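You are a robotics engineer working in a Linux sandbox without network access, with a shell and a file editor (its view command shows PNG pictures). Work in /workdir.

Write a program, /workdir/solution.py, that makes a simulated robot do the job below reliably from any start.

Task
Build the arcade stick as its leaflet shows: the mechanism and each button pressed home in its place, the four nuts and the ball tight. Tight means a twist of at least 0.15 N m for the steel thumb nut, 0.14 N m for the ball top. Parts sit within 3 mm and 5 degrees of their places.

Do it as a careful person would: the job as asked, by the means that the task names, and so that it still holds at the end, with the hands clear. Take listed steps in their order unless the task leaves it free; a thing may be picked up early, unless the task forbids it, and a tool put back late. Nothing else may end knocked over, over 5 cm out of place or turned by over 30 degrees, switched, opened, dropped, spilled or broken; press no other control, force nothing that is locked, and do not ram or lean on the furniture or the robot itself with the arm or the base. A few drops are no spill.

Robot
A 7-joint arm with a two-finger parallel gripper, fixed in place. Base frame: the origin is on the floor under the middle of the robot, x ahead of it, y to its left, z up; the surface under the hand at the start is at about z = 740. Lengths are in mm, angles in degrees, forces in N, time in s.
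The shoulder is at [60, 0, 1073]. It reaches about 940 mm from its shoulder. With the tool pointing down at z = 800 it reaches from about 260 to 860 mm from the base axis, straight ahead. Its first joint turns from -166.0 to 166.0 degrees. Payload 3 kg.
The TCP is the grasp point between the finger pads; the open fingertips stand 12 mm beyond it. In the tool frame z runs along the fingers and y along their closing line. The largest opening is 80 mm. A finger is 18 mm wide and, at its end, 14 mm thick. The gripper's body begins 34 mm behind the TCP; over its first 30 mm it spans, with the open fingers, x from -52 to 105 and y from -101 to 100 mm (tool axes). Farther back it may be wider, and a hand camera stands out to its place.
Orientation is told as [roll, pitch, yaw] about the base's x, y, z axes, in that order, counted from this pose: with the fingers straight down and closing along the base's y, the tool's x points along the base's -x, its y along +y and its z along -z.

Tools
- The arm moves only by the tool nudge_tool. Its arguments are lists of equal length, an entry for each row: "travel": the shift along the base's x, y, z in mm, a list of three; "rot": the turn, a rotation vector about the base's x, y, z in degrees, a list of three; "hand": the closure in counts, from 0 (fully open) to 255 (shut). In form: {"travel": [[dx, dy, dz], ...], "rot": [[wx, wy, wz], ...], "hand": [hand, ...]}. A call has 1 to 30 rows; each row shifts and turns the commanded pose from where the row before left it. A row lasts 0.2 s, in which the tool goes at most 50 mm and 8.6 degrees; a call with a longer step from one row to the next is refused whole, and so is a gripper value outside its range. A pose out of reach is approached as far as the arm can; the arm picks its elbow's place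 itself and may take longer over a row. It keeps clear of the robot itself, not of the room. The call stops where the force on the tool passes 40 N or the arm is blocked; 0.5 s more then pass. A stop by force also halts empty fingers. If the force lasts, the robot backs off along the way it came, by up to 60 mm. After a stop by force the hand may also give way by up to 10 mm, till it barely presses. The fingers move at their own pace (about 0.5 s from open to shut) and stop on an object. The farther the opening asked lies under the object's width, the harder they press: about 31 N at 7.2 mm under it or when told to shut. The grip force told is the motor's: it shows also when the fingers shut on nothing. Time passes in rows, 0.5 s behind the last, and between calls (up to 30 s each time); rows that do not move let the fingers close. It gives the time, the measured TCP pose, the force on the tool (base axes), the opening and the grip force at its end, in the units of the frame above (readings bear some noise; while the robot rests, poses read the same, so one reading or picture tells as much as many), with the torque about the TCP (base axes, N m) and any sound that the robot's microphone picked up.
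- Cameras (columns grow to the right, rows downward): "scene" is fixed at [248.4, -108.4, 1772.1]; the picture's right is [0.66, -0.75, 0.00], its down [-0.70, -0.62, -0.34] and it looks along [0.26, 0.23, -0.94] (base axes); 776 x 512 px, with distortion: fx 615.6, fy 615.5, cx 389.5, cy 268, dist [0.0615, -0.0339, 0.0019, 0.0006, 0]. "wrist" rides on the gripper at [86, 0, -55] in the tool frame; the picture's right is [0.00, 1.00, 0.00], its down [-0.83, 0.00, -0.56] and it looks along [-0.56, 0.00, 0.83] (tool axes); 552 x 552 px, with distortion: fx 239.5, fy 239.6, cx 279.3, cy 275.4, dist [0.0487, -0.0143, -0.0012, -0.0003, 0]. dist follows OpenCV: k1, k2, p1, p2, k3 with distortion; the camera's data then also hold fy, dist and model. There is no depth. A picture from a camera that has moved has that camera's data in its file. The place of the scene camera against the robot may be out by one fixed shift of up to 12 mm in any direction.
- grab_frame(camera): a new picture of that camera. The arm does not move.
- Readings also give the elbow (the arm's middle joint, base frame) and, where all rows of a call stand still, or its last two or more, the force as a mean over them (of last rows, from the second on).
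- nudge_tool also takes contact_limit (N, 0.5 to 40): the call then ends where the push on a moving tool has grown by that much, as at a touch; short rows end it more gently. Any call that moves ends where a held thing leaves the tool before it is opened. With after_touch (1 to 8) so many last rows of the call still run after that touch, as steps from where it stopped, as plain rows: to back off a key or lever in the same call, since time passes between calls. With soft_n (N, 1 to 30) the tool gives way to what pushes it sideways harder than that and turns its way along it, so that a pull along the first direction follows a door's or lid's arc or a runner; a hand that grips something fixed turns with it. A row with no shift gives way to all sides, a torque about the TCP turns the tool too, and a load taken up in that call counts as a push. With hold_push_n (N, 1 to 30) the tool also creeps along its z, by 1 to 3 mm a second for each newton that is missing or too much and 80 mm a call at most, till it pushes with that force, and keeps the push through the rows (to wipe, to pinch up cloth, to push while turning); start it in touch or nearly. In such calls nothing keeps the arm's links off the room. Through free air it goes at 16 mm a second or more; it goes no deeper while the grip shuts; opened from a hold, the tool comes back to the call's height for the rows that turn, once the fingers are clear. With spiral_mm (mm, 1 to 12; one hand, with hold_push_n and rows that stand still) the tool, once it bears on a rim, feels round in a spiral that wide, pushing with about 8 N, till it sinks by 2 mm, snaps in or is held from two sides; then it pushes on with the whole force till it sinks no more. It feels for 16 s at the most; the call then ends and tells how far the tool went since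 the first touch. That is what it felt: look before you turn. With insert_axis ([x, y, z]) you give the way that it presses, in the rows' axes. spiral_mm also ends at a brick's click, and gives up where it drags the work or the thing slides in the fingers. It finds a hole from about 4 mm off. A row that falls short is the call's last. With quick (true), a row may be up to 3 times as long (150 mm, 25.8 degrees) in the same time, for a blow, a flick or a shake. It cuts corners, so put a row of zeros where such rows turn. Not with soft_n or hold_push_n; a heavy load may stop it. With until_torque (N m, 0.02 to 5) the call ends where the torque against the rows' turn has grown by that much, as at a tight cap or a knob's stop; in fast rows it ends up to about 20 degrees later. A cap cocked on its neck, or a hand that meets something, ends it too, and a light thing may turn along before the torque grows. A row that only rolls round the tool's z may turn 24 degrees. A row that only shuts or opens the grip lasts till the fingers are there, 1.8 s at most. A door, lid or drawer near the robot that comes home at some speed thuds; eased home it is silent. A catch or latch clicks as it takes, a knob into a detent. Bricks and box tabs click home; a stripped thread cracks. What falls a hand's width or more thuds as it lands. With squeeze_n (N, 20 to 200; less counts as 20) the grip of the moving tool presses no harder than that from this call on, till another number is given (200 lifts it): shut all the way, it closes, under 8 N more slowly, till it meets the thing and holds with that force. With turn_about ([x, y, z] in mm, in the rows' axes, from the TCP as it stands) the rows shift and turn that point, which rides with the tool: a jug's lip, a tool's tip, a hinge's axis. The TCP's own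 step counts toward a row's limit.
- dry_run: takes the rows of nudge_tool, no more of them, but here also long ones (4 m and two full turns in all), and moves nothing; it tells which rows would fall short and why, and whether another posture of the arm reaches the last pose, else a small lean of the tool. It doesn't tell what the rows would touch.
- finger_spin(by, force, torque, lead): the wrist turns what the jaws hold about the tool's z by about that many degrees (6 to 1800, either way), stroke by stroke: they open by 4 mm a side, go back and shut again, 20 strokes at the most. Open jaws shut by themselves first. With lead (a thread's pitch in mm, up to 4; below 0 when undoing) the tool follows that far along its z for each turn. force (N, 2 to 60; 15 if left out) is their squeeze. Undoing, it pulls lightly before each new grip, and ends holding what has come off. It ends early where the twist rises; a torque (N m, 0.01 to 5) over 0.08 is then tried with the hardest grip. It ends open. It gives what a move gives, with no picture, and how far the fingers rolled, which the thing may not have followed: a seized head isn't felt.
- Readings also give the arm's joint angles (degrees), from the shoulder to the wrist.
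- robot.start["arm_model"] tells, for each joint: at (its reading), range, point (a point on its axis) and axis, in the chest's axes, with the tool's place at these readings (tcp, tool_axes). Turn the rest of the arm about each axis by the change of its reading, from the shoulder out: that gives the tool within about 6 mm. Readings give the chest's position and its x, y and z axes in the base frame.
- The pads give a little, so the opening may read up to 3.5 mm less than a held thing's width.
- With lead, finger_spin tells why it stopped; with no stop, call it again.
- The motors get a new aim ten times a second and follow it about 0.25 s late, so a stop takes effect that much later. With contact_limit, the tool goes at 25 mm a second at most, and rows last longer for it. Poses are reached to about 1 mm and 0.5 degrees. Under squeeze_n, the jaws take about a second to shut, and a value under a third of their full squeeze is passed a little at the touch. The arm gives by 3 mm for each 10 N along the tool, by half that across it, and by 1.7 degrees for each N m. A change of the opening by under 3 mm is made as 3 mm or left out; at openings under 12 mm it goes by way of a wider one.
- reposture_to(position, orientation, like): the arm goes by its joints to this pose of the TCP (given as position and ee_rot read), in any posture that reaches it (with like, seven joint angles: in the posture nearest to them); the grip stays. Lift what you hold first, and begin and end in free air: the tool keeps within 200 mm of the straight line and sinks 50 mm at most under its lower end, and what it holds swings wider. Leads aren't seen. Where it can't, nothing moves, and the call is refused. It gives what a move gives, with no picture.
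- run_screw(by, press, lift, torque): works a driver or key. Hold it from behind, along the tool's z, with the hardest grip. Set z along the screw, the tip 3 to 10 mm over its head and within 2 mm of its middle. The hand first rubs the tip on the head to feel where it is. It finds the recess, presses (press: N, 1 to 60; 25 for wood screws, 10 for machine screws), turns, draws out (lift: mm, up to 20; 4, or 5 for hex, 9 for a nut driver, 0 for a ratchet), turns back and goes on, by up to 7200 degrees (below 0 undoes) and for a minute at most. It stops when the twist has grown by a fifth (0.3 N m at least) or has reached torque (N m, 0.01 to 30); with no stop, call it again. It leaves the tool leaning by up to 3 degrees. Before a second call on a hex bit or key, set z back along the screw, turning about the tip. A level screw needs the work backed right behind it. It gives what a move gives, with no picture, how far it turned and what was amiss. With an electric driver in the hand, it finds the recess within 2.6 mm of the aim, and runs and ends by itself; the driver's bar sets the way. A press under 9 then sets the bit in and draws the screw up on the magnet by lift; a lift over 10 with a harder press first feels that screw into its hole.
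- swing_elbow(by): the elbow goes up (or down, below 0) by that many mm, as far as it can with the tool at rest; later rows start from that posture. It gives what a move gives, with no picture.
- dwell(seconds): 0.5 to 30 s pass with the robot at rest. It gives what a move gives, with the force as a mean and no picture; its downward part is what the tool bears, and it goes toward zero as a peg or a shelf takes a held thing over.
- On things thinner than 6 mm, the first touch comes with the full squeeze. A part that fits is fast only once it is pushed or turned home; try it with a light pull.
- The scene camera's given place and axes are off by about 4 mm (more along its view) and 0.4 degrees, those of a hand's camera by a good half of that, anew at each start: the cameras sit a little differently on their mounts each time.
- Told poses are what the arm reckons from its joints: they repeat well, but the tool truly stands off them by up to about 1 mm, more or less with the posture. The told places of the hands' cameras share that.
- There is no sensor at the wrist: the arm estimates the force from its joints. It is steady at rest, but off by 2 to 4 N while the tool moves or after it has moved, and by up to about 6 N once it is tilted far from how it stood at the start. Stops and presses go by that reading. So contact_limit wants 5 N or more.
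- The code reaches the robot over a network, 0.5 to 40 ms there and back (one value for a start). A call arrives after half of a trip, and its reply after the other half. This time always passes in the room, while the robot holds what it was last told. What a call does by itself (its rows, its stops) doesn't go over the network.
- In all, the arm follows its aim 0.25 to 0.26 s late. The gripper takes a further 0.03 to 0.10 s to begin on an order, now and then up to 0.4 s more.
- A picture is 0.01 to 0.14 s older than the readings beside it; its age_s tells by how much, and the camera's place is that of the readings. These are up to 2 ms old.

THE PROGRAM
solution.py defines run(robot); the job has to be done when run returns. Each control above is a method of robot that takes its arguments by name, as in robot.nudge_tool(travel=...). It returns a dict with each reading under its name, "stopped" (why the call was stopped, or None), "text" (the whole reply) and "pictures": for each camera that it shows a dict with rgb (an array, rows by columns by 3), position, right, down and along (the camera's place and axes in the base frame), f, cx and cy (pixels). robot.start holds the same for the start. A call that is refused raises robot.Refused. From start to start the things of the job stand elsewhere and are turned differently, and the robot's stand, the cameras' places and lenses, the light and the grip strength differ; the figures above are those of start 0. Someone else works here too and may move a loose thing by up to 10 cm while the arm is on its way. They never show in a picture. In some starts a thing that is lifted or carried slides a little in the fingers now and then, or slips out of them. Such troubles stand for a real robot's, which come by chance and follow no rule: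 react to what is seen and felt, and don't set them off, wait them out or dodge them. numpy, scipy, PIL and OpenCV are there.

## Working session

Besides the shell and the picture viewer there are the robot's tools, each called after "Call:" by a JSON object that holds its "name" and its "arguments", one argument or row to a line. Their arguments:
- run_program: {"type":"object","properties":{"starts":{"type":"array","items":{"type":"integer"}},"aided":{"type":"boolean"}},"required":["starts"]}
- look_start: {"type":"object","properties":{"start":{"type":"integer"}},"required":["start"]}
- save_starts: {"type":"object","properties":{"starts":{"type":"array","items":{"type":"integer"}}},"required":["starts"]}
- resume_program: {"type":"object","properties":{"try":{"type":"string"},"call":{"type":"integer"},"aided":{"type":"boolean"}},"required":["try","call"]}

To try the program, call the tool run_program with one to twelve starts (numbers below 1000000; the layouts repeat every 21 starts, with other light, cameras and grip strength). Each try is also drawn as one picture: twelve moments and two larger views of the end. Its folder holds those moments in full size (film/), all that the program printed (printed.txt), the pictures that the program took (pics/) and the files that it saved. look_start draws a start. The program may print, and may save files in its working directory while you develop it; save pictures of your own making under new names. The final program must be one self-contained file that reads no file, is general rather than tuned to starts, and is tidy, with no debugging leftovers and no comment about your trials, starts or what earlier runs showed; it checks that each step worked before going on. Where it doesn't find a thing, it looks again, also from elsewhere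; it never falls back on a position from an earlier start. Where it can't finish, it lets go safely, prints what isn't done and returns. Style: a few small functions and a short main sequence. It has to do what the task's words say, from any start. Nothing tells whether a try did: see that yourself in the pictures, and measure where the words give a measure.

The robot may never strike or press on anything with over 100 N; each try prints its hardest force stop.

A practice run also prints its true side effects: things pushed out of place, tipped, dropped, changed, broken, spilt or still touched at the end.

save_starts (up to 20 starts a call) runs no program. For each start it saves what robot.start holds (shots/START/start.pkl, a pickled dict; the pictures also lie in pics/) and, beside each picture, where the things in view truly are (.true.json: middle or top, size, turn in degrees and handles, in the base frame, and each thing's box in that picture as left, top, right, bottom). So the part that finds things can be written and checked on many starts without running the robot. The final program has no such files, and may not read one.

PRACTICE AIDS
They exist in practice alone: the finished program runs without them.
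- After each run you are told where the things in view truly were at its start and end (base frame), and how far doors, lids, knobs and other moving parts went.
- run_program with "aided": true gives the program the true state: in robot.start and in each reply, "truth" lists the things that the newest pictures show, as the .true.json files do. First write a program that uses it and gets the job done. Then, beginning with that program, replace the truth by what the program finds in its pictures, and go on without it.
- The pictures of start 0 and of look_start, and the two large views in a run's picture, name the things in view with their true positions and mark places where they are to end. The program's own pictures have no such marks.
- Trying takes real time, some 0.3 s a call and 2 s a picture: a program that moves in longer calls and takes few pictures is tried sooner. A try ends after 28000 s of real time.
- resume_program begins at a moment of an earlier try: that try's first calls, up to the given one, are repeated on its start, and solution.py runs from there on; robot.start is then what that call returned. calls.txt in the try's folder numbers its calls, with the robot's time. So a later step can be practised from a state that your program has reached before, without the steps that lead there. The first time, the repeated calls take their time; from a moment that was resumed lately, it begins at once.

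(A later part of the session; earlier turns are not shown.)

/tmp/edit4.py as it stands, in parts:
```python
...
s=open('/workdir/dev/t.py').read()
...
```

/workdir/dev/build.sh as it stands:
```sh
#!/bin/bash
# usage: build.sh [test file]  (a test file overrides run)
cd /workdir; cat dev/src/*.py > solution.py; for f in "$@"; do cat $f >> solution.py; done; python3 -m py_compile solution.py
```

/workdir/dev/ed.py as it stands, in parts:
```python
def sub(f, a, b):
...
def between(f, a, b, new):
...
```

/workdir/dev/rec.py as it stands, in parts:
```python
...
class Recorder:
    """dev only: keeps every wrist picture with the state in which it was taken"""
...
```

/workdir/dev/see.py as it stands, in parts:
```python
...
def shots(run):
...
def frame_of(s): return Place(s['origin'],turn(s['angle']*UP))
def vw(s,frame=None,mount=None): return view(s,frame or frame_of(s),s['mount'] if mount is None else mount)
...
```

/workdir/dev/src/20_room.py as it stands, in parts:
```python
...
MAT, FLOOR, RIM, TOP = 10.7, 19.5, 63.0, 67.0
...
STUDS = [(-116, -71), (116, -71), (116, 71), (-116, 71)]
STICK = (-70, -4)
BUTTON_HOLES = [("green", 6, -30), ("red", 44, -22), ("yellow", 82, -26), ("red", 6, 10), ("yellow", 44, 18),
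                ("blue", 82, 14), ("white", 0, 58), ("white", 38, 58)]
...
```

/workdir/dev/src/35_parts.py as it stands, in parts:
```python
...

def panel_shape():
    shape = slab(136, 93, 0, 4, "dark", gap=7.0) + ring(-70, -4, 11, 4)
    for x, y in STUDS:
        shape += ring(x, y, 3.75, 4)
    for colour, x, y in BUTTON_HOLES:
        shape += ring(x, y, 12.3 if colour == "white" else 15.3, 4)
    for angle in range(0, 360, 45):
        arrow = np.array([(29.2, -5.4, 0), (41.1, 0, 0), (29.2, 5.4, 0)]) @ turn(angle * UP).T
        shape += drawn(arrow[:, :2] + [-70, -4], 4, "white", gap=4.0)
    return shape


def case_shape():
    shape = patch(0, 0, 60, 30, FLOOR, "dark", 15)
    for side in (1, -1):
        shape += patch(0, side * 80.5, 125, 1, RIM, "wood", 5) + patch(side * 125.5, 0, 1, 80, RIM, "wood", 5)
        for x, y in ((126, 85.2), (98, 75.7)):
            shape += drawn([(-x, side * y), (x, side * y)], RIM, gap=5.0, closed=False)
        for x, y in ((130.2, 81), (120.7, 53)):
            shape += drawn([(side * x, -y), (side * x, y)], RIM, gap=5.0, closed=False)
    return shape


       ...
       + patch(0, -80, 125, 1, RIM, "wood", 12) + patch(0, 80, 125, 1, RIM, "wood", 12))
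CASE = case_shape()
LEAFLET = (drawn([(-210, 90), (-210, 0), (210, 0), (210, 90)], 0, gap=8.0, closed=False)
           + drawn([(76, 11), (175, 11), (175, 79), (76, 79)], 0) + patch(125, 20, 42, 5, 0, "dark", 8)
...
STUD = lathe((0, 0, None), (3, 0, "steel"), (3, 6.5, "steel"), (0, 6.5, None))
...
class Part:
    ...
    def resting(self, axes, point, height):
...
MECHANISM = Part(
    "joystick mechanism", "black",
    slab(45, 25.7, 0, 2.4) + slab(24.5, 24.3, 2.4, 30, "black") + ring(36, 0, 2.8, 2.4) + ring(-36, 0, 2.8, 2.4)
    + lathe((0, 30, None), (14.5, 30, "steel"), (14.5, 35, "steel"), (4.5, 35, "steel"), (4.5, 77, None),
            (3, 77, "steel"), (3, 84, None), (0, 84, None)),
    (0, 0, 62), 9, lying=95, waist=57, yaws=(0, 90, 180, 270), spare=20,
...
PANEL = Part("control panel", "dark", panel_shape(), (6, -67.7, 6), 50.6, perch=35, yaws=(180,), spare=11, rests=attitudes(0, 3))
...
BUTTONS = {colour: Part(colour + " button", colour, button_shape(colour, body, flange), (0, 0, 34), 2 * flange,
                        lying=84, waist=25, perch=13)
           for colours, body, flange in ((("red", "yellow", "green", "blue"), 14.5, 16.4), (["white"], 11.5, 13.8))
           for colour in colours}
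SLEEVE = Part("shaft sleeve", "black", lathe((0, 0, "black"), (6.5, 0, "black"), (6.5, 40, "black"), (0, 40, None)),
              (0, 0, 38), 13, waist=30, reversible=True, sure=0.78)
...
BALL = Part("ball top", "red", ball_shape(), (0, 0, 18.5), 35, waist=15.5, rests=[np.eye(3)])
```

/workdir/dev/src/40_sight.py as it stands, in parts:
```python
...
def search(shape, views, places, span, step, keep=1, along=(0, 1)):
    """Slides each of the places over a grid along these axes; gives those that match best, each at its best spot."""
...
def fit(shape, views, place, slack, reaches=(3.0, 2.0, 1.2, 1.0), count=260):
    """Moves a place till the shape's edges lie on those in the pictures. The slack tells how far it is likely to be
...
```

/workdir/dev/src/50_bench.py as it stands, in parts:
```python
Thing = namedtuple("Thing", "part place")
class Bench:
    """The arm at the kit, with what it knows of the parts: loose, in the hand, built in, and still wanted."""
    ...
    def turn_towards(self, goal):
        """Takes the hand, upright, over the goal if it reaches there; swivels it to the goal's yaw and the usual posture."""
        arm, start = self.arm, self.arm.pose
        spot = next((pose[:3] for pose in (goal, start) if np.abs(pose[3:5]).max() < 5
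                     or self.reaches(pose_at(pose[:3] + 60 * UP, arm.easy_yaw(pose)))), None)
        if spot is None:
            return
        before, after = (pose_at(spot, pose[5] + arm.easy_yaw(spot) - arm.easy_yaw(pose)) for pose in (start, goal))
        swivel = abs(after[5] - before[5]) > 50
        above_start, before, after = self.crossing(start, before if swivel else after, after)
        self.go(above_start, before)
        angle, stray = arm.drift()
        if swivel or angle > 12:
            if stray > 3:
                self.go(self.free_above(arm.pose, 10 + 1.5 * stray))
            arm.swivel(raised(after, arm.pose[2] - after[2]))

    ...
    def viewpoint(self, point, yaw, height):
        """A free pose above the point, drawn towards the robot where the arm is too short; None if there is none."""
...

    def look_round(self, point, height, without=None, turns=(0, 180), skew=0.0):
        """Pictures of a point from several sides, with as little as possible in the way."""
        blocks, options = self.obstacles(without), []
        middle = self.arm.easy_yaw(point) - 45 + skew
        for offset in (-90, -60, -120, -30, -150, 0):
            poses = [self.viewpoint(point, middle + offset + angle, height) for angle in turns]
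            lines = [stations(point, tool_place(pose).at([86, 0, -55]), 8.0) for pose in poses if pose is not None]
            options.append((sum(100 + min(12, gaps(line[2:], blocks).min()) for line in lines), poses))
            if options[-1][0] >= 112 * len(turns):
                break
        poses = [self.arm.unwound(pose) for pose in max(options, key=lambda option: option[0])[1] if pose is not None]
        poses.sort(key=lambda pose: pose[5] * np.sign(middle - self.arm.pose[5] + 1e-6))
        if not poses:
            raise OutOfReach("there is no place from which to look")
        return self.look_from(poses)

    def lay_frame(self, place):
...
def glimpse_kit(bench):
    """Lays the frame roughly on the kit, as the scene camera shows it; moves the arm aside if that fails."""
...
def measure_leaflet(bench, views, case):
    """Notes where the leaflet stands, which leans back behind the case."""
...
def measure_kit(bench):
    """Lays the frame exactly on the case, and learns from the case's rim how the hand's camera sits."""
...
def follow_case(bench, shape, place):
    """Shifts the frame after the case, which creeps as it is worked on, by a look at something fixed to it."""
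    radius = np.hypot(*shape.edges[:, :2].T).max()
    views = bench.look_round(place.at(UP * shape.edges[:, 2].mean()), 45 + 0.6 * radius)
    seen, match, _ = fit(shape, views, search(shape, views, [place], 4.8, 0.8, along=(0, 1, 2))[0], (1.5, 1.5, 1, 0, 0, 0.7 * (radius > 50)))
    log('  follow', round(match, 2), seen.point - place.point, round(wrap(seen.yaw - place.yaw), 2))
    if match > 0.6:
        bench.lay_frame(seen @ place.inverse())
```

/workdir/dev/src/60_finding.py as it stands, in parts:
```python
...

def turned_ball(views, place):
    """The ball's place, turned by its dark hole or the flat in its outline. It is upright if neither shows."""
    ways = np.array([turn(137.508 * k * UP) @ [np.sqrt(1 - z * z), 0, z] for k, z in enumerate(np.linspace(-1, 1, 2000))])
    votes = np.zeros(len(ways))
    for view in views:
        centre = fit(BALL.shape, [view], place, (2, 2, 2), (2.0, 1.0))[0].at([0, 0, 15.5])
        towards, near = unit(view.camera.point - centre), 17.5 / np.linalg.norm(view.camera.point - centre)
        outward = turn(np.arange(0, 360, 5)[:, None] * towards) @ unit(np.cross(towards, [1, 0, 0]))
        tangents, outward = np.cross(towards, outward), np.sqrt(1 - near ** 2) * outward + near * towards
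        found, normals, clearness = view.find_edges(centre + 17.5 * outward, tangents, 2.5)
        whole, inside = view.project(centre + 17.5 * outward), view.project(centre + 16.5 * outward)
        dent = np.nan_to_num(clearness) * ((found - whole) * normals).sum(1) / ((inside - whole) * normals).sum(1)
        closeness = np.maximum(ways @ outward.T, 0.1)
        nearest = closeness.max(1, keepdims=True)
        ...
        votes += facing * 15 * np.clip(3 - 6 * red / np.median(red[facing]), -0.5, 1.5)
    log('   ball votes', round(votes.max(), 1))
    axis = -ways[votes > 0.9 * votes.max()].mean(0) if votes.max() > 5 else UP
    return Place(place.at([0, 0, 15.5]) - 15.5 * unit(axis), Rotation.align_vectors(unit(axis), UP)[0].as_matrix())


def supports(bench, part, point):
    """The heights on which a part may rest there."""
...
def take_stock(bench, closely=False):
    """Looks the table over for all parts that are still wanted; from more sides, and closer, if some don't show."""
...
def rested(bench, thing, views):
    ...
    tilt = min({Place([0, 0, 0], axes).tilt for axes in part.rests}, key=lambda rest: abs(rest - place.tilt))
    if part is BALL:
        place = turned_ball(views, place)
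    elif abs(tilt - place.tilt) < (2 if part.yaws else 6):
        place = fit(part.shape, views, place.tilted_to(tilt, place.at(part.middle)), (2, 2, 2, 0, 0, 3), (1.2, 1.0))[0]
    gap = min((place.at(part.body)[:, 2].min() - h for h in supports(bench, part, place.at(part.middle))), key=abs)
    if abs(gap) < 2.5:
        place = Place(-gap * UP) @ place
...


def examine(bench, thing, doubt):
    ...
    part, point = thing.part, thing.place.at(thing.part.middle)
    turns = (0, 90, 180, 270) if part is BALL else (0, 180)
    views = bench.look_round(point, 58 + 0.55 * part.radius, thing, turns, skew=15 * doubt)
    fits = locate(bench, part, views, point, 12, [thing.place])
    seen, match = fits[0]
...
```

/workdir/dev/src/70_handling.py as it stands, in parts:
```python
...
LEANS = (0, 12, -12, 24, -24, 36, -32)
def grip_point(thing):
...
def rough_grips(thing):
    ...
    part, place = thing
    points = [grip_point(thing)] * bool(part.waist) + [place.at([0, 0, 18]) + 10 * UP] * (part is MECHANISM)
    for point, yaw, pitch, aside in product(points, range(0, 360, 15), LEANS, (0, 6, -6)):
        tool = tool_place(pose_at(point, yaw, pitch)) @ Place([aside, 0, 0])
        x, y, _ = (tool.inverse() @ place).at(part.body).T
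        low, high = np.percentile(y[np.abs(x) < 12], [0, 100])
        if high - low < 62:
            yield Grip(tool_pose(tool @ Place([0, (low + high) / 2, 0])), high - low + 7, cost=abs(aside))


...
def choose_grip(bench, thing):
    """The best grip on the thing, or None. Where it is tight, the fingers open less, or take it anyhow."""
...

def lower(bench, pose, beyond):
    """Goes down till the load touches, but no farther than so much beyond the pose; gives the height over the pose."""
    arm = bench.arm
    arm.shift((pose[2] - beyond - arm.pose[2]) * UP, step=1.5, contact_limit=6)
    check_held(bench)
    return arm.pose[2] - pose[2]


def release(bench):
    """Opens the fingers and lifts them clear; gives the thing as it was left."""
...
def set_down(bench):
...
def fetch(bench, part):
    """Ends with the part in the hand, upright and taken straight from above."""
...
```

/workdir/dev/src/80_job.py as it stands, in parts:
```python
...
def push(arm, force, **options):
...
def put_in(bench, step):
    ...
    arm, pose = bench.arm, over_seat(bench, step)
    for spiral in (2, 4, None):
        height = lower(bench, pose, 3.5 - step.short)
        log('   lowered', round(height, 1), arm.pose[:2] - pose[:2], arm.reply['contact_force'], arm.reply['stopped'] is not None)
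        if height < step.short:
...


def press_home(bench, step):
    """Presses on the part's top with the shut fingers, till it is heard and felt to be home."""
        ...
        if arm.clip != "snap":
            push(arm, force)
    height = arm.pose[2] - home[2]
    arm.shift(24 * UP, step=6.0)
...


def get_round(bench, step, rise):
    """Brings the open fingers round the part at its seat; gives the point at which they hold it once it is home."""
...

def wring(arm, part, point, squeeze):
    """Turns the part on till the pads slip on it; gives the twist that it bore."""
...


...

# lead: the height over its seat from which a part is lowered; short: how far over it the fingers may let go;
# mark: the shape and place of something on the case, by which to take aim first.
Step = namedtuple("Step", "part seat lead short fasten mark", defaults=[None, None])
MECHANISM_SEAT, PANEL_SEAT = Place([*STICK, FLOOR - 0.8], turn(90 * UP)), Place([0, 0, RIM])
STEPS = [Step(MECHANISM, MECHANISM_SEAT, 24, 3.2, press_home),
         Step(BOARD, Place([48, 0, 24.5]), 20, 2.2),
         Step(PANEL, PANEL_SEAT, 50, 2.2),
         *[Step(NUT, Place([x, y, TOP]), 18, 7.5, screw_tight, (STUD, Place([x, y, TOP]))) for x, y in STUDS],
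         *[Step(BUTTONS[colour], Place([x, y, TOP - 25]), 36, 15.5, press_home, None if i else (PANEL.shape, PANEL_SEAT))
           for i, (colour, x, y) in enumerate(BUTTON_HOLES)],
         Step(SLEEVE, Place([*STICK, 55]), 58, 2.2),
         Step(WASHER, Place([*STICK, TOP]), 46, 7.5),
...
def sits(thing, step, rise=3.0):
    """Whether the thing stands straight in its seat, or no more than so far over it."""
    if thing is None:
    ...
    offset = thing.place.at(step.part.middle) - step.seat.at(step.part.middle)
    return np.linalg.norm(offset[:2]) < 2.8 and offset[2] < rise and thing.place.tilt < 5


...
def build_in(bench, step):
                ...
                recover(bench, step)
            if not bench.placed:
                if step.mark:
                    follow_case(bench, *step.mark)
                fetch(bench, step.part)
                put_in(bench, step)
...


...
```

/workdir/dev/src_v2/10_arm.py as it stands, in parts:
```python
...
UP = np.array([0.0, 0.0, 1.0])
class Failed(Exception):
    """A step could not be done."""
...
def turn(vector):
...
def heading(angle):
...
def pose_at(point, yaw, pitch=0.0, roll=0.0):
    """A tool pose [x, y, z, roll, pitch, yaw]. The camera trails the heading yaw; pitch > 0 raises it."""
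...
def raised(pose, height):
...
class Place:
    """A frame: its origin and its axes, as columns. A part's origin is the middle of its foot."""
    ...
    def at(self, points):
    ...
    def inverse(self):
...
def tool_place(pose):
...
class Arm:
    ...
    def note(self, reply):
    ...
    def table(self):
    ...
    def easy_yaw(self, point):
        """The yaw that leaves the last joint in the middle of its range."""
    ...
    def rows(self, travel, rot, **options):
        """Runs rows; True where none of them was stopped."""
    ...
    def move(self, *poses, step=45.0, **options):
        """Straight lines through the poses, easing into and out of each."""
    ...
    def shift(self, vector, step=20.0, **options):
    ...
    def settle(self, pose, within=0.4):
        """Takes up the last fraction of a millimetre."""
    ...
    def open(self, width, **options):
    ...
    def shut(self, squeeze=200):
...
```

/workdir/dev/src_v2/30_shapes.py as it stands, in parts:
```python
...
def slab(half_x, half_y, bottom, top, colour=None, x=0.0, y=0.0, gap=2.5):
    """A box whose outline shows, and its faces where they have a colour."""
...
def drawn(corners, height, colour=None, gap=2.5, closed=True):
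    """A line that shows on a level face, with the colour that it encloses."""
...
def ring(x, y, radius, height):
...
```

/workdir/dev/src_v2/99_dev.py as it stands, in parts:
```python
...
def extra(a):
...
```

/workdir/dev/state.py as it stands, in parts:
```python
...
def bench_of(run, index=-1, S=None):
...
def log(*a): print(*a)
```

View /tmp/v.png

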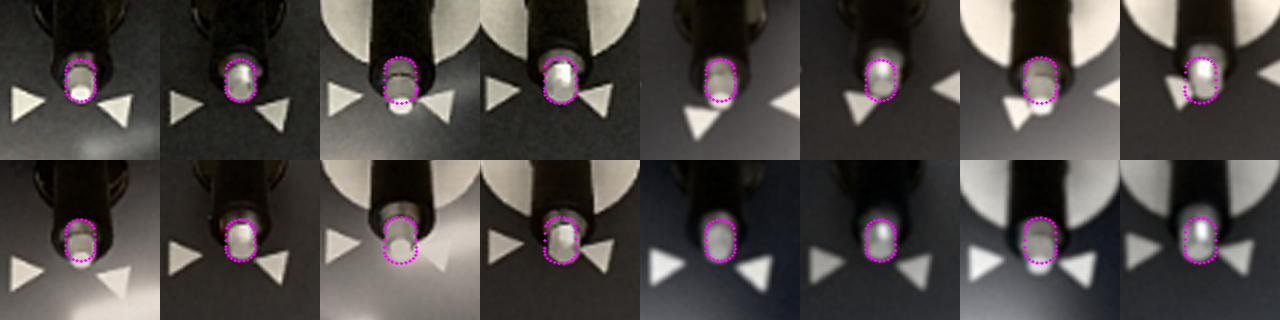

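```bash
cd /workdir && cat > /tmp/p.py <<'EOF'
exec(open('/workdir/dev/ed.py').read())
# ---- panel mark
between('35_parts.py','def panel_shape():','def case_shape():','''def artwork_shape():
    """The panel's outline and arrows: what still shows of it when it is fitted out."""
    shape = slab(136, 93, 0, 4, "dark", gap=7.0)
    for angle in range(0, 360, 45):
        arrow = np.array([(29.2, -5.4, 0), (41.1, 0, 0), (29.2, 5.4, 0)]) @ turn(angle * UP).T
        shape += drawn(arrow[:, :2] + STICK, 4, "white", gap=4.0)
    return shape


def panel_shape():
    holes = [(*STICK, 11), *[(x, y, 3.75) for x, y in STUDS],
             *[(x, y, 12.3 if colour == "white" else 15.3) for colour, x, y in BUTTON_HOLES]]
    return sum((ring(x, y, radius, 4) for x, y, radius in holes), artwork_shape())


''')
sub('35_parts.py','CASE = case_shape()\n','CASE, ARTWORK = case_shape(), artwork_shape()\n')
sub('50_bench.py','''    seen, match, _ = fit(shape, views, search(shape, views, [place], 4.8, 0.8, along=(0, 1, 2))[0], (1.5, 1.5, 1, 0, 0, 0.7 * (radius > 50)))
''','''    seen, = search(shape, views, [Place(rise * UP) @ place for rise in (-1, 0, 1)], 8, 0.8)
    seen, match, _ = fit(shape, views, seen, (1.5, 1.5, 1, 0, 0, 0.7 * (radius > 50)))
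''')
sub('50_bench.py','''    if match > 0.6:
        bench.lay_frame(seen @''','''    if match > 0.68:
        bench.lay_frame(seen @''')
# ---- swivel no farther than the last joint goes
sub('50_bench.py','''        before, after = (pose_at(spot, pose[5] + arm.easy_yaw(spot) - arm.easy_yaw(pose)) for pose in (start, goal))
''','''        before, after = (pose_at(spot, arm.easy_yaw(spot) + np.clip(pose[5] - arm.easy_yaw(pose), -158, 158))
                         for pose in (start, goal))
''')
# ---- low views
sub('50_bench.py','''    def look_round(self, point, height, without=None, turns=(0, 180), skew=0.0):
        """Pictures of a point from several sides, with as little as possible in the way."""''','''    def look_round(self, point, height, without=None, turns=(0, 180), skew=0.0, back=0.0):
        """Pictures of a point from several sides, with as little as possible in the way. The hand may stand back."""''')
sub('50_bench.py','''            poses = [self.viewpoint(point, middle + offset + angle, height) for angle in turns]
''','''            poses = [self.viewpoint(point - back * heading(yaw), yaw, height) for yaw in np.add(turns, middle + offset)]
''')
# ---- rough grips
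between('70_handling.py','    points = [grip_point(thing)] * bool(part.waist)','        x, y, _ = (tool.inverse()','''    crown = np.r_[place.at(part.middle)[:2], place.at(part.body)[:, 2].max() - 7]
    points = [grip_point(thing), place.at([0, 0, 18]) + 10 * UP if part is MECHANISM else crown] * bool(part.waist)
    for point, yaw, pitch, (aside, roll) in product(points, range(0, 360, 15), LEANS, ((0, 0), (6, 0), (-6, 0), (0, 12), (0, -12))):
        tool = tool_place(pose_at(point, yaw, pitch, roll)) @ Place([aside, 0, 0])
''')
sub('70_handling.py','high - low + 7, cost=abs(aside))','high - low + 7, cost=abs(aside + roll))')
# ---- lowering
sub('70_handling.py','''def lower(bench, pose, beyond):
    """Goes down till the load touches, but no farther than so much beyond the pose; gives the height over the pose."""
    arm = bench.arm
    arm.shift((pose[2] - beyond - arm.pose[2]) * UP, step=1.5, contact_limit=6)
''','''def lower(bench, pose, beyond, touch=6):
    """Goes down till the load touches, but no farther than so much beyond the pose; gives the height over the pose."""
    arm = bench.arm
    arm.shift((pose[2] - beyond - arm.pose[2]) * UP, step=1.5, contact_limit=touch)
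''')
sub('80_job.py','''    for spiral in (2, 4, None):
        height = lower(bench, pose, 3.5 - step.short)
''','''    touch = 30 if step.part is BALL else 6      # to back off from the shaft would draw the mechanism out of its clips
    for spiral in (2, 4, None):
        height = lower(bench, pose, 3.5 - step.short, touch)
''')
sub('80_job.py','            push(arm, force)\n','            push(arm, force, soft_n=2)\n')
between('80_job.py','def wring(','# lead: the height','''def wring(arm, part, point, squeeze, push_down):
    """Turns the part on till the pads slip on it; gives the twist that it bore. A push adds to the pads' hold."""
    middle = arm.easy_yaw(point)
    arm.settle(pose_at(point + push_down / 2 * UP, np.clip(arm.pose[5], middle - 120, middle + 140)))
    if not -5 < arm.shut(squeeze) - part.width < 2:
        raise Failed(f"the {part.name} is not on its thread")
    arm.shift(-push_down * UP, step=2.0)
    arm.rows(np.zeros((24, 3)), [-UP] * 24)
    borne = arm.reply["moment"][2]
    arm.shift(push_down * UP)
    arm.open(part.width + part.spare, squeeze_n=200)
    log('   wring', borne, arm.reply["moment"][2], '=', round(borne - arm.reply["moment"][2], 2), arm.pose[:3])
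    return borne - arm.reply["moment"][2]


def screw_tight(bench, step, squeeze=200, push_down=7, strokes=4, twist=0.08):
    """Runs the part down its thread till the twist rises, and then wrings it with all that the grip will carry.
    One reading of the twist is rough, so it takes the sum of several to tell that the part holds."""
    arm, part, point, twists = bench.arm, step.part, get_round(bench, step, 3), []
    for spell in range(6):
        arm.settle(pose_at(point + 3 * UP, arm.pose[5]))
        risen = arm.note(bench.robot.finger_spin(by=1800, force=15, torque=0.15, lead=1.0))["stopped"]
        log('   spin', arm.pose[:3], extra(arm), arm.reply['finger_force'])
        arm.open(part.width + part.spare, squeeze_n=200)
        if risen or spell:
            twists += [wring(arm, part, point, squeeze, push_down) for _ in range(strokes)]
        if sum(twists[-2 * strokes:]) > twist * strokes:
            arm.shift((part.height - part.grip[2] + 22) * UP, step=6.0)
            return
    raise Failed(f"the {part.name} did not get tight")


def unscrew(bench, step):
    """Undoes the part and lifts it off its thread."""
    arm, part, point = bench.arm, step.part, get_round(bench, step, 1)
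    for stroke in range(6):
        arm.open(part.width + part.spare)
        arm.move(pose_at(point + (1 + 0.72 * stroke) * UP, arm.easy_yaw(point) - 130))
        arm.shut()
        arm.rows([0.06 * UP] * 12, [22 * UP] * 12)
    bench.held, bench.placed = Thing(part, tool_place(pose_at(part.grip, 0)).inverse()), []
    if not arm.shift(16 * UP, step=2.0, contact_limit=6):
        bench.placed = [release(bench)]


def fasten_ball(bench, step):
    """Screws the ball tight. If that levers the mechanism out of its clips, the ball has to come off again."""
    if bench.arm.clip != "pop":
        screw_tight(bench, step, squeeze=20, push_down=0, strokes=1, twist=0.19)
    if bench.arm.clip == "pop":
        unscrew(bench, step)
        raise Failed("the mechanism came out of its clips")


''')
sub('80_job.py','''         *[Step(BUTTONS[colour], Place([x, y, TOP - 25]), 36, 15.5, press_home, None if i else (PANEL.shape, PANEL_SEAT))
''','''         *[Step(BUTTONS[colour], Place([x, y, TOP - 25]), 36, 15.5, press_home, None if i % 3 else (ARTWORK, PANEL_SEAT))
''')
sub('80_job.py','Step(SLEEVE, Place([*STICK, 55]), 58, 2.2),','Step(SLEEVE, Place([*STICK, 55]), 58, 2.2, None, (ARTWORK, PANEL_SEAT)),')
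sub('80_job.py','''    """Whether the thing stands straight in its seat, or no more than so far over it."""''','''    """Whether the thing stands straight in its seat, or no more than so far over it. The case may have crept a little."""''')
sub('80_job.py','np.linalg.norm(offset[:2]) < 2.8 and','np.linalg.norm(offset[:2]) < 7 and')
sub('80_job.py','''            if not bench.placed:
                if step.mark:''','''            if not bench.placed:
                if bench.arm.clip == "pop" and MECHANISM not in bench.wanted:
                    press_home(bench, STEPS[0])
                if step.mark:''')
# ---- ball
between('60_finding.py','def turned_ball(','    ways = np.array(','''def turned_ball(views, place, lift):
    """The ball's place, turned by its dark hole or the flat in its outline. On its flat it stands 2 mm lower, so
    the less lift it shows, the more it takes to believe that it is not upright."""
''')
sub('60_finding.py','if votes.max() > 5 else UP','if votes.max() > 17 - 8 * lift else UP')
sub('60_finding.py',"log('   ball votes', round(votes.max(), 1))","log('   ball votes', round(votes.max(), 1), round(lift, 1))")
sub('60_finding.py','''        place = turned_ball(views, place)
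''','''        centre = place.at([0, 0, 15.5])
        place = turned_ball(views, place, min((centre[2] - 15.5 - h for h in supports(bench, part, centre)), key=abs))
''')
sub('60_finding.py','''    turns = (0, 90, 180, 270) if part is BALL else (0, 180)
    views = bench.look_round(point, 58 + 0.55 * part.radius, thing, turns, skew=15 * doubt)
''','''    if part is BALL:
        bench.arm.open(60)
        views = bench.look_round(point, 35, thing, (0, 90, 180, 270), skew=15 * doubt, back=44)
    else:
        views = bench.look_round(point, 58 + 0.55 * part.radius, thing, skew=15 * doubt)
''')
EOF
python3 /tmp/p.py && cat > /tmp/a.py <<'EOF'
exec(open('/workdir/dev/see.py').read()); exec(open('/workdir/dev/data.py').read()); exec(open('/workdir/dev/state.py').read())
for r in ['031_start%d'%i for i in (11,17,23,26,27,30,34)]+['027_start%d'%i for i in (7,8,10,14,18)]:
    S=shots(r)
    idx=[i for i,s in enumerate(S) if s['tag']=='7'][:2]
    views=[vw(S[i]) for i in idx]; out=[]
    for shape in (PANEL.shape,ARTWORK):
        place=PANEL_SEAT
        seen, = search(shape, views, [Place(rise * UP) @ place for rise in (-1, 0, 1)], 8, 0.8)
        seen, match, _ = fit(shape, views, seen, (1.5, 1.5, 1, 0, 0, 0.7))
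        out+=[round(match,2),seen.point-place.point,round(seen.yaw,2)]
    print(r,*out)
    for tag in '3456':
        idx=[i for i,s in enumerate(S) if s['tag']==tag][:2]
        views=[vw(S[i]) for i in idx]; place=STEPS[int(tag)].mark[1]
        seen, = search(STUD, views, [Place(rise * UP) @ place for rise in (-1, 0, 1)], 8, 0.8)
        seen, match, _ = fit(STUD, views, seen, (1.5, 1.5, 1, 0, 0, 0))
        print('   ',round(match,2),(seen.point-place.point).round(1),end='')
    print()
S=shots('031_start11')
idx=[i for i,s in enumerate(S) if s['tag']=='11']
b=bench_of('031_start11',idx[0],S)
measure_leaflet(b,[vw(s,frame_of(S[8]),S[8]['mount']) for s in S[2:6]],Place([0,0,0]))
part=BUTTONS['yellow']
th=Thing(part,part.resting(turn([180,0,0]),np.array([308,212,17.]),0)); b.loose=[t for t in b.loose if t.part is not part]+[th]
t=time.time(); print(choose_grip(b,th),time.time()-t)
EOF
python3 /tmp/a.py
```

```text
031_start11 0.84 [-1.47 -0.9  -0.18] -0.56 0.9 [-1.44 -0.9  -0.08] -0.58
    0.86 [ 0.2 -0.7 -0.6]    0.88 [-0.1  0.6 -1. ]    0.91 [ 0.4 -1.8 -0.9]    0.93 [ 0.8  1.4 -1.4]
031_start17 0.85 [ 0.17 -0.28  0.43] -0.26 0.9 [ 0.24 -0.25  0.47] -0.29
    0.87 [-0.   0.2 -0.7]    0.9 [-0.1 -0.5 -0.8]    0.87 [-0.  -0.7 -0.9]    0.85 [ 0.1 -0.6 -0.7]
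031_start23 0.81 [-0.74 -0.86  0.58] 0.08 0.86 [-0.66 -0.83  0.58] 0.05
    0.84 [ 0.1  0.  -0.3]    0.84 [-0.2 -0.3 -0. ]    0.89 [ 0.5 -0.9 -0.4]    0.91 [ 0.3  0.4 -0.6]
031_start26 0.83 [-0.57 -1.74  0.58] -0.15 0.89 [-0.49 -1.7   0.66] -0.16
    0.85 [ 0.7 -0.1 -0.7]    0.9 [-0.4  0.6 -0.3]    0.84 [-0.8 -1.4 -0.4]    0.83 [ 0.2 -0.4 -0.4]
031_start27 0.79 [ 0.93 -0.78  0.08] -0.2 0.86 [ 0.97 -0.79 -0.02] -0.19
    0.86 [ 0.2  0.  -0.5]    0.84 [-0.8 -1.6 -0.9]    0.85 [ 0.8 -0.8 -0.8]    0.76 [-1.6  1.7 -0.4]
031_start30 0.83 [ 2.51  0.43 -0.02] -0.02 0.87 [2.49 0.45 0.1 ] 0.01
    0.83 [-0.6  0.  -0.3]    0.82 [ 0.8 -0.2 -1. ]    0.87 [ 0.4  0.5 -1.6]    0.85 [-1.3 -0.1  1. ]
031_start34 0.85 [-0.79 -1.26  0.39] -0.04 0.9 [-0.7  -1.2   0.55] -0.04
    0.87 [-0.7  0.3 -0.3]    0.85 [-0.  -1.3 -0.4]    0.86 [ 1.5 -1.7 -0.5]    0.86 [ 0.2  1.8 -0.8]
027_start7 0.84 [0.11 0.02 0.62] -0.09 0.9 [0.31 0.01 0.55] -0.12
    0.88 [ 0.1  0.4 -0.4]    0.85 [ 0.3 -0.8 -0.5]    0.93 [-0.3 -0.5 -0.4]    0.93 [ 0.3 -0.2 -0.4]
027_start8 0.79 [-0.38 -0.43 -0.12] 0.22 0.86 [-0.32 -0.48  0.04] 0.18
    0.87 [ 0.  -0.3 -0.6]    0.86 [ 0.4  0.8 -0.8]    0.93 [-0.8 -1.3 -1. ]    0.94 [ 0.2 -0.8 -0.7]
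027_start10 0.82 [-0.66 -0.61  0.93] -0.41 0.88 [ 0.13 -0.53  0.75] -0.39
    0.86 [0.1 0.4 0. ]    0.85 [-0.2 -1.4 -0.1]    0.89 [ 0.7 -0.2  0.2]    0.87 [0.2 1.  0.5]
027_start14 0.82 [-0.94 -1.37 -0.02] -0.22 0.91 [-1.1  -1.38  0.22] -0.23
    0.89 [ 0.6 -0.4 -0.5]    0.88 [ 0.   1.1 -0.9]    0.94 [-0.2 -1.  -1. ]    0.91 [ 0.2  0.2 -0.5]
027_start18 0.85 [-0.47 -0.37  0.47] -0.33 0.9 [-0.32 -0.35  0.42] -0.36
    0.92 [ 0.4 -0.1 -0.4]    0.82 [-0.2  0.7 -0.7]    0.87 [ 0.7 -1.6 -1.3]    0.94 [-0.   0.7 -0.7]
leaflet 0.79 [  0.8  171.95   0.  ] 0.1
Grip(pose=array([307.99, 211.99,  27.  ,  -0.  , -32.  , 120.  ]), opening=np.float64(39.18820217355981), square=False, straight=False, skew=0.0, cost=np.float64(108.43683016845948)) 10.780481338500977
```

```bash
cd /workdir
cat > /tmp/e12.py <<'EOF'
def tr(robot, name, point):
    T = [t for t in robot.truth or [] if name in t['name']]
    f = robot.bench.arm.table.inverse()
    t = min(T, key=lambda t: np.linalg.norm(f.at(t['centre']) - point), default=None)
    return t and (f.at(t['centre']), t['tilt'])
_rested = rested
def rested(bench, thing, views):
    out = _rested(bench, thing, views); log('     TRUE', tr(bench.robot, 'ball' if thing.part is BALL else 'button', thing.place.at(thing.part.middle)), 'est', round(out.place.tilt))
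    return out
def run(robot):
    import traceback
    global landings
    robot = Recorder(robot); bench = robot.bench = Bench(robot)
    try:
        robot.tag = 'kit'; glimpse_kit(bench); measure_kit(bench)
        robot.tag = 'survey'; take_stock(bench)
        Y = BUTTONS['yellow']; ys = [t for t in bench.loose if t.part is Y]; far = max(ys, key=lambda t: t.place.tilt)
        if far.place.tilt > 100:
            robot.tag = 'y'; bench.built = [t for t in ys if t is not far]; bench.loose = [t for t in bench.loose if t.part is not Y or t is far]
            fetch(bench, Y); set_down(bench); log('yellow done', robot.n); return
        robot.tag = 'b'; usual = landings; k = int(abs(bench.arm.origin[0])) % 3
        for tilt in ((32, 55, 80), (38, 62, 45), (30, 48, 70))[k]:
            fetch(bench, BALL); log('FETCHED', robot.n, 'next tilt', tilt)
            pose = pose_at([0, 0, 0], 0, tilt); h = -(tool_place(pose) @ bench.held.place).at(BALL.body)[:, 2].min()
            landings = lambda held: [(0, tilt, raised(pose, max(h, 24 if tilt > 60 else 0)))]
            set_down(bench); landings = usual
        fetch(bench, BALL); set_down(bench)
    except Exception as e:
        log('FAILED', traceback.format_exc()); print('FAILED', e)
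EOF
dev/build.sh dev/rec.py /tmp/e12.py
```

```text
(no output)
```

Call:
{"name": "run_program", "arguments": {
  "starts": [3,6,11,19,0],
  "aided": true
}}

```text
start 3: the program ran to its end; ended at 790 s after 525 calls; force stops 0; side effects: none; picture: runs/041_start3/film.png
truly, at the start (base frame, mm): encoder board middle [28.0, 742.0, 769.0], turned -45.0 degrees; control panel middle [176.0, 838.0, 777.0], turned -45.0 degrees; shaft sleeve middle [371.0, 361.0, 771.0], turned 111.0 degrees; dust washer middle [474.0, 332.0, 764.0], turned -45.0 degrees; joystick mechanism middle [129.0, 663.0, 775.0], turned 109.0 degrees; ball top middle [801.0, 339.0, 756.0], turned 0.0 degrees; steel thumb nut middle [209.0, 582.0, 756.0], turned -70.0 degrees; steel thumb nut middle [257.0, 540.0, 756.0], turned -99.0 degrees; steel thumb nut middle [345.0, 468.0, 756.0], turned 24.0 degrees; steel thumb nut middle [321.0, 443.0, 756.0], turned -45.0 degrees; arcade button middle [588.0, 370.0, 770.0], turned -45.0 degrees; arcade button middle [549.0, 552.0, 768.0], turned 111.0 degrees; arcade button middle [571.0, 303.0, 768.0], turned -142.0 degrees; arcade button middle [542.0, 415.0, 770.0], turned -45.0 degrees; arcade button middle [589.0, 462.0, 770.0], turned -45.0 degrees; arcade button middle [430.0, 280.0, 768.0], turned -120.0 degrees
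truly, at the end (base frame, mm): encoder board middle [28.0, 742.0, 769.0], turned -45.0 degrees; control panel middle [176.0, 838.0, 777.0], turned -45.0 degrees; shaft sleeve middle [371.0, 361.0, 771.0], turned 111.0 degrees; dust washer middle [474.0, 332.0, 764.0], turned -45.0 degrees; joystick mechanism middle [129.0, 664.0, 775.0], turned 109.0 degrees; ball top middle [520.0, 223.0, 767.0], turned 105.0 degrees; steel thumb nut middle [209.0, 582.0, 756.0], turned -70.0 degrees; steel thumb nut middle [257.0, 540.0, 756.0], turned -99.0 degrees; steel thumb nut middle [345.0, 468.0, 756.0], turned 24.0 degrees; steel thumb nut middle [321.0, 443.0, 756.0], turned -45.0 degrees; arcade button middle [588.0, 370.0, 770.0], turned -45.0 degrees; arcade button middle [549.0, 552.0, 768.0], turned 111.0 degrees; arcade button middle [571.0, 303.0, 768.0], turned -142.0 degrees; arcade button middle [542.0, 415.0, 770.0], turned -45.0 degrees; arcade button middle [589.0, 462.0, 770.0], turned -45.0 degrees; arcade button middle [430.0, 280.0, 768.0], turned -120.0 degrees

start 6: the program ran to its end; ended at 697 s after 465 calls; force stops 0; side effects: none; picture: runs/041_start6/film.png
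truly, at the start (base frame, mm): encoder board middle [99.0, 672.0, 769.0], turned -45.0 degrees; control panel middle [247.0, 767.0, 777.0], turned -45.0 degrees; shaft sleeve middle [485.0, 226.0, 771.0], turned 158.0 degrees; dust washer middle [544.0, 262.0, 764.0], turned -45.0 degrees; joystick mechanism middle [222.0, 537.0, 775.0], turned -49.0 degrees; ball top middle [799.0, 391.0, 757.0], turned -12.0 degrees; steel thumb nut middle [273.0, 491.0, 756.0], turned -45.0 degrees; steel thumb nut middle [313.0, 451.0, 756.0], turned -45.0 degrees; steel thumb nut middle [352.0, 412.0, 756.0], turned -45.0 degrees; steel thumb nut middle [392.0, 372.0, 756.0], turned -45.0 degrees; arcade button middle [658.0, 299.0, 770.0], turned -45.0 degrees; arcade button middle [489.0, 646.0, 768.0], turned -38.0 degrees; arcade button middle [750.0, 301.0, 770.0], turned -45.0 degrees; arcade button middle [613.0, 344.0, 770.0], turned -45.0 degrees; arcade button middle [660.0, 391.0, 770.0], turned -45.0 degrees; arcade button middle [555.0, 169.0, 768.0], turned 116.0 degrees
truly, at the end (base frame, mm): encoder board middle [99.0, 672.0, 769.0], turned -45.0 degrees; control panel middle [247.0, 767.0, 777.0], turned -45.0 degrees; shaft sleeve middle [494.0, 253.0, 758.0], turned -176.0 degrees; dust washer middle [544.0, 262.0, 764.0], turned -45.0 degrees; joystick mechanism middle [222.0, 537.0, 775.0], turned -49.0 degrees; ball top middle [437.0, 307.0, 767.0], turned 163.0 degrees; steel thumb nut middle [273.0, 491.0, 756.0], turned -45.0 degrees; steel thumb nut middle [313.0, 451.0, 756.0], turned -45.0 degrees; steel thumb nut middle [352.0, 412.0, 756.0], turned -45.0 degrees; steel thumb nut middle [392.0, 372.0, 756.0], turned -45.0 degrees; arcade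 button middle [658.0, 299.0, 770.0], turned -45.0 degrees; arcade button middle [489.0, 646.0, 768.0], turned -38.0 degrees; arcade button middle [750.0, 301.0, 770.0], turned -45.0 degrees; arcade button middle [613.0, 344.0, 770.0], turned -45.0 degrees; arcade button middle [660.0, 391.0, 770.0], turned -45.0 degrees; arcade button middle [555.0, 169.0, 768.0], turned 116.0 degrees

start 11: the program ran to its end; ended at 203 s after 98 calls; force stops 0; side effects: none; picture: runs/041_start11/film.png
truly, at the start (base frame, mm): encoder board middle [64.0, 707.0, 769.0], turned -45.0 degrees; control panel middle [211.0, 803.0, 777.0], turned -45.0 degrees; shaft sleeve middle [770.0, 363.0, 771.0], turned 60.0 degrees; dust washer middle [509.0, 297.0, 764.0], turned -45.0 degrees; joystick mechanism middle [150.0, 625.0, 775.0], turned 150.0 degrees; ball top middle [431.0, 274.0, 767.0], turned -96.0 degrees; steel thumb nut middle [238.0, 526.0, 756.0], turned -45.0 degrees; steel thumb nut middle [292.0, 470.0, 756.0], turned -4.0 degrees; steel thumb nut middle [327.0, 447.0, 756.0], turned 145.0 degrees; steel thumb nut middle [358.0, 427.0, 756.0], turned 33.0 degrees; arcade button middle [623.0, 334.0, 770.0], turned -45.0 degrees; arcade button middle [765.0, 496.0, 757.0], turned -121.0 degrees; arcade button middle [715.0, 336.0, 770.0], turned -45.0 degrees; arcade button middle [578.0, 380.0, 770.0], turned -45.0 degrees; arcade button middle [557.0, 324.0, 768.0], turned -53.0 degrees; arcade button middle [447.0, 372.0, 768.0], turned 69.0 degrees
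truly, at the end (base frame, mm): encoder board middle [64.0, 707.0, 769.0], turned -45.0 degrees; control panel middle [211.0, 803.0, 777.0], turned -45.0 degrees; shaft sleeve middle [770.0, 363.0, 771.0], turned 60.0 degrees; dust washer middle [509.0, 297.0, 764.0], turned -45.0 degrees; joystick mechanism middle [150.0, 625.0, 775.0], turned 150.0 degrees; ball top middle [431.0, 274.0, 767.0], turned -96.0 degrees; steel thumb nut middle [238.0, 526.0, 756.0], turned -45.0 degrees; steel thumb nut middle [292.0, 470.0, 756.0], turned -4.0 degrees; steel thumb nut middle [327.0, 447.0, 756.0], turned 145.0 degrees; steel thumb nut middle [358.0, 427.0, 756.0], turned 33.0 degrees; arcade button middle [623.0, 334.0, 770.0], turned -45.0 degrees; arcade button middle [554.0, 187.0, 768.0], turned 164.0 degrees; arcade button middle [715.0, 336.0, 770.0], turned -45.0 degrees; arcade button middle [578.0, 380.0, 770.0], turned -45.0 degrees; arcade button middle [557.0, 324.0, 768.0], turned -53.0 degrees; arcade button middle [447.0, 372.0, 768.0], turned 69.0 degrees

start 19: the program ran to its end; ended at 767 s after 504 calls; force stops 0; side effects: none; picture: runs/041_start19/film.png
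truly, at the start (base frame, mm): encoder board middle [445.0, 505.0, 769.0], turned -90.0 degrees; control panel middle [617.0, 468.0, 777.0], turned -90.0 degrees; shaft sleeve middle [699.0, -211.0, 771.0], turned -103.0 degrees; dust washer middle [470.0, -100.0, 764.0], turned -90.0 degrees; joystick mechanism middle [446.0, 341.0, 775.0], turned -172.0 degrees; ball top middle [561.0, -324.0, 757.0], turned 82.0 degrees; steel thumb nut middle [440.0, 254.0, 756.0], turned -90.0 degrees; steel thumb nut middle [440.0, 198.0, 756.0], turned -90.0 degrees; steel thumb nut middle [440.0, 142.0, 756.0], turned -90.0 degrees; steel thumb nut middle [440.0, 86.0, 756.0], turned -90.0 degrees; arcade button middle [577.0, -154.0, 770.0], turned -90.0 degrees; arcade button middle [713.0, 82.0, 768.0], turned 111.0 degrees; arcade button middle [643.0, -218.0, 770.0], turned -90.0 degrees; arcade button middle [577.0, -90.0, 770.0], turned -90.0 degrees; arcade button middle [526.0, -86.0, 768.0], turned -6.0 degrees; arcade button middle [419.0, 16.0, 768.0], turned 157.0 degrees
truly, at the end (base frame, mm): encoder board middle [445.0, 505.0, 769.0], turned -90.0 degrees; control panel middle [617.0, 468.0, 777.0], turned -90.0 degrees; shaft sleeve middle [699.0, -211.0, 771.0], turned -103.0 degrees; dust washer middle [470.0, -100.0, 764.0], turned -90.0 degrees; joystick mechanism middle [446.0, 341.0, 775.0], turned -172.0 degrees; ball top middle [425.0, -208.0, 768.0], turned -45.0 degrees; steel thumb nut middle [440.0, 254.0, 756.0], turned -90.0 degrees; steel thumb nut middle [440.0, 198.0, 756.0], turned -90.0 degrees; steel thumb nut middle [440.0, 142.0, 756.0], turned -90.0 degrees; steel thumb nut middle [440.0, 86.0, 756.0], turned -90.0 degrees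; arcade button middle [577.0, -154.0, 770.0], turned -90.0 degrees; arcade button middle [713.0, 82.0, 768.0], turned 112.0 degrees; arcade button middle [643.0, -218.0, 770.0], turned -90.0 degrees; arcade button middle [577.0, -90.0, 770.0], turned -90.0 degrees; arcade button middle [526.0, -86.0, 768.0], turned -6.0 degrees; arcade button middle [419.0, 16.0, 768.0], turned 157.0 degrees
FAILED there is no way to take the ball top upright

start 0: the program ran to its end; ended at 724 s after 472 calls; force stops 0; side effects: none; picture: runs/041_start0/film.png
truly, at the start (base frame, mm): encoder board middle [445.0, 505.0, 769.0], turned -90.0 degrees; control panel middle [617.0, 468.0, 777.0], turned -90.0 degrees; shaft sleeve middle [378.0, 1.0, 760.0], turned 4.0 degrees; dust washer middle [470.0, -100.0, 764.0], turned -90.0 degrees; joystick mechanism middle [452.0, 335.0, 775.0], turned -67.0 degrees; ball top middle [471.0, -247.0, 767.0], turned -75.0 degrees; steel thumb nut middle [461.0, 246.0, 756.0], turned -177.0 degrees; steel thumb nut middle [463.0, 186.0, 756.0], turned 15.0 degrees; steel thumb nut middle [467.0, 115.0, 756.0], turned -125.0 degrees; steel thumb nut middle [450.0, 62.0, 756.0], turned -146.0 degrees; arcade button middle [517.0, -187.0, 768.0], turned -49.0 degrees; arcade button middle [693.0, -57.0, 768.0], turned 8.0 degrees; arcade button middle [643.0, -218.0, 770.0], turned -90.0 degrees; arcade button middle [577.0, -90.0, 770.0], turned -90.0 degrees; arcade button middle [643.0, -90.0, 770.0], turned -90.0 degrees; arcade button middle [394.0, -201.0, 768.0], turned -140.0 degrees
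truly, at the end (base frame, mm): encoder board middle [445.0, 505.0, 769.0], turned -90.0 degrees; control panel middle [617.0, 468.0, 777.0], turned -90.0 degrees; shaft sleeve middle [378.0, 1.0, 760.0], turned 4.0 degrees; dust washer middle [470.0, -100.0, 764.0], turned -90.0 degrees; joystick mechanism middle [452.0, 335.0, 775.0], turned -67.0 degrees; ball top middle [415.0, -50.0, 767.0], turned -82.0 degrees; steel thumb nut middle [461.0, 246.0, 756.0], turned -177.0 degrees; steel thumb nut middle [463.0, 186.0, 756.0], turned 15.0 degrees; steel thumb nut middle [467.0, 115.0, 756.0], turned -125.0 degrees; steel thumb nut middle [450.0, 62.0, 756.0], turned -146.0 degrees; arcade button middle [517.0, -187.0, 768.0], turned -49.0 degrees; arcade button middle [693.0, -57.0, 768.0], turned 8.0 degrees; arcade button middle [643.0, -218.0, 770.0], turned -90.0 degrees; arcade button middle [577.0, -90.0, 770.0], turned -90.0 degrees; arcade button middle [643.0, -90.0, 770.0], turned -90.0 degrees; arcade button middle [394.0, -201.0, 768.0], turned -140.0 degrees
```

```bash
cd /workdir; grep -vE 'poised|stock|mount|leaflet' runs/041_start11/log.txt | cut -c1-170; for s in 0 3 6 19; do echo "== $s"; grep -E 'votes|TRUE|FETCHED|set down|SLID|~' runs/041_start$s/log.txt | sed -E 's/TRUE \(array\([^)]*\), /T=/; s/ball votes/V/; s/set down ([0-9]+).*/-> \1/; s/ +/ /g; s/held.*SLID.*/SLID/' | tr '\n' ';' | sed 's/FETCHED/\nFETCHED/g' | cut -c1-420; echo; done
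```

```text
  examine yellow button 0.89 0.89 2 [309.2 207.7  35.2] T179.6 az27 yaw-0.2 [-0.9 -1.2  1.8]
     TRUE (array([309.9, 207.9,  17. ]), 180) est 180
  take yellow button [309.3 207.7  34. ] T180.0 az27 yaw-0.3 (array([309.3, 207.8,  27. ,   0. , -32. , 105. ]), 40, 109)
   set down 96 [ 391.8 -157.9   29.1    0.    52.4   45. ]
   held 0.79  0.84 [-0.3  0.3  0.9] [ 0.   3.6 -0.1] w 28.1 true [1.4 0.4 0.3] T96/96
   touch 0.2
  examine yellow button 0.95 0.95 2 [ 396.6 -147.9   25. ] T84.0 az-137 yaw-138.1 [-1.1  5.4 -0.1]
     TRUE (array([ 384.7, -159.6,   26. ]), 84) est 84
  take yellow button [ 396.6 -147.8   24. ] T84.0 az-136 yaw-138.0 (array([ 378.5, -164.9,   27.6,    0. ,  -32. ,   43.5]), 45, -7)
   set down 0 [ 380.4 -160.6   35.5    0.    52.4  300. ]
   held 0.87  0.88 [-0.5 -0.2 -0.2] [-0.1 -0.4 -0.7] w 31.0 true [ 0.3  0.  -0. ] T1/0
   touch 0.4
  examine yellow button 0.93 0.93 2 [ 379.5 -161.5   11.1] T0.4 az-95 yaw0.1 [-0.6 -0.7  0. ]
     TRUE (array([ 380.4, -161. ,   28. ]), 0) est 0
  take yellow button [ 379.5 -161.6   10.7] T0.0 az85 yaw0.1 (array([ 379.5, -161.6,   44.7,    0. ,    0. ,  105. ]), 45, -106)
   set down 0 [ 380.3 -160.    44.7    0.     0.     0. ]
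   held 0.82  0.88 [-1.9 -0.3  0.9] [0.2 8.6 0.1] w 31.6 true [-0.7  0.3  0.3] T0/0
   touch 0.3
yellow done 98
== 0
 V 0.9 0.7; T=0) est 0;
FETCHED 63 next tilt 32; -> 32; V 2.9 2.5; T=37) est 60; -> 0; V 15.0 2.5; T=77) est 74; -> 0; V 4.5 0.8; T=0) est 0;
FETCHED 168 next tilt 55; -> 55; V 10.0 2.5; T=56) est 63; -> 0; V 4.8 0.9; T=0) est 0;
FETCHED 234 next tilt 80; -> 80; V 26.4 2.1; T=77) est 76; -> 0; V 11.2 0.7; T=0) est 53; -> 0; V 9.1 2.8; T=56) est 63; -> 0; V 10.4 2.6; T=37) est 62; -> 0; V 50.5 1.7; T=102) est 104; -> 90; V 32.4 2.4; T=77) est 77; -> 0; V 5.1 0.5; T=0) est 0; -> 0;

== 3
 V 79.2 0.9; T=180) est 178; -> 114; V 46.8 2.2; T=103) est 105; -> 90; V 18.0 2.3; T=77) est 78; -> 0; V 9.6 0.7; T=0) est 0;
FETCHED 161 next tilt 38; -> 38; V 9.6 1.5; T=38) est 55; -> 0; V 30.6 2.0; T=103) est 107; -> 90; V 21.3 1.8; T=77) est 80; -> 0; V 9.5 1.0; T=0) est 58; -> 0; V 13.2 1.7; T=54) est 53; -> 0; V 4.2 0.4; T=0) est 0;
FETCHED 354 next tilt 62; -> 62; V 22.1 2.8; T=56) est 61; -> 0; V 11.4 0.6; T=0) est 0;
FETCHED 420 next tilt 45; -> 45; V 5.8 2.7; T=37) est 56; -> 0; V 19.5 2.2; T=81) est 79; -> 0; V 8.2 0.3; T=0) est 0; -> 0;

== 6
 V 27.4 0.8; T=8) est 172; -> 114; V 33.0 1.8; T=77) est 81; -> 0; V 11.9 1.1; T=0) est 59; -> 0; V 8.7 2.4; T=56) est 57; -> 0; V 9.4 0.7; T=0) est 0;
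FETCHED 186 next tilt 30; -> 30; V 12.8 2.5; T=37) est 54; -> 0; V 10.8 0.8; T=0) est 0;
FETCHED 254 next tilt 48; -> 48; V 19.4 2.4; T=56) est 56; -> 0; V 10.5 0.8; T=0) est 57; -> 0; V 17.2 2.4; T=56) est 58; -> 0; V 14.1 0.2; T=0) est 0;
FETCHED 395 next tilt 70; -> 70; V 43.9 2.0; T=77) est 77; -> 0; V 9.9 0.8; T=0) est 0; -> 0;

== 19
 V 47.5 2.1; T=77) est 78; -> 0; V 12.2 1.3; T=0) est 56; -> 0; V 25.8 2.9; T=54) est 59; -> 0; V 10.7 1.1; T=0) est 56; -> 0; V 24.7 2.7; T=56) est 59; -> 0; V 8.7 1.0; T=0) est 0;
FETCHED 230 next tilt 30; -> 30; V 6.4 3.1; T=37) est 39; -> 0; V 10.0 1.0; T=0) est 59; -> 0; V 23.4 2.6; T=56) est 57; -> 0; V 9.7 1.0; T=0) est 59; -> 0; V 26.5 3.0; T=56) est 60; -> 0; V 9.3 1.2; T=0) est 60; -> 0; V 18.5 3.0; T=56) est 58; -> 0; V 9.3 1.0; T=0) est 59; -> 0; fetch(bench, BALL); log('
FETCHED', robot.n, 'next tilt', tilt); ~~~~~^^^^^^^^^^^^^;
```

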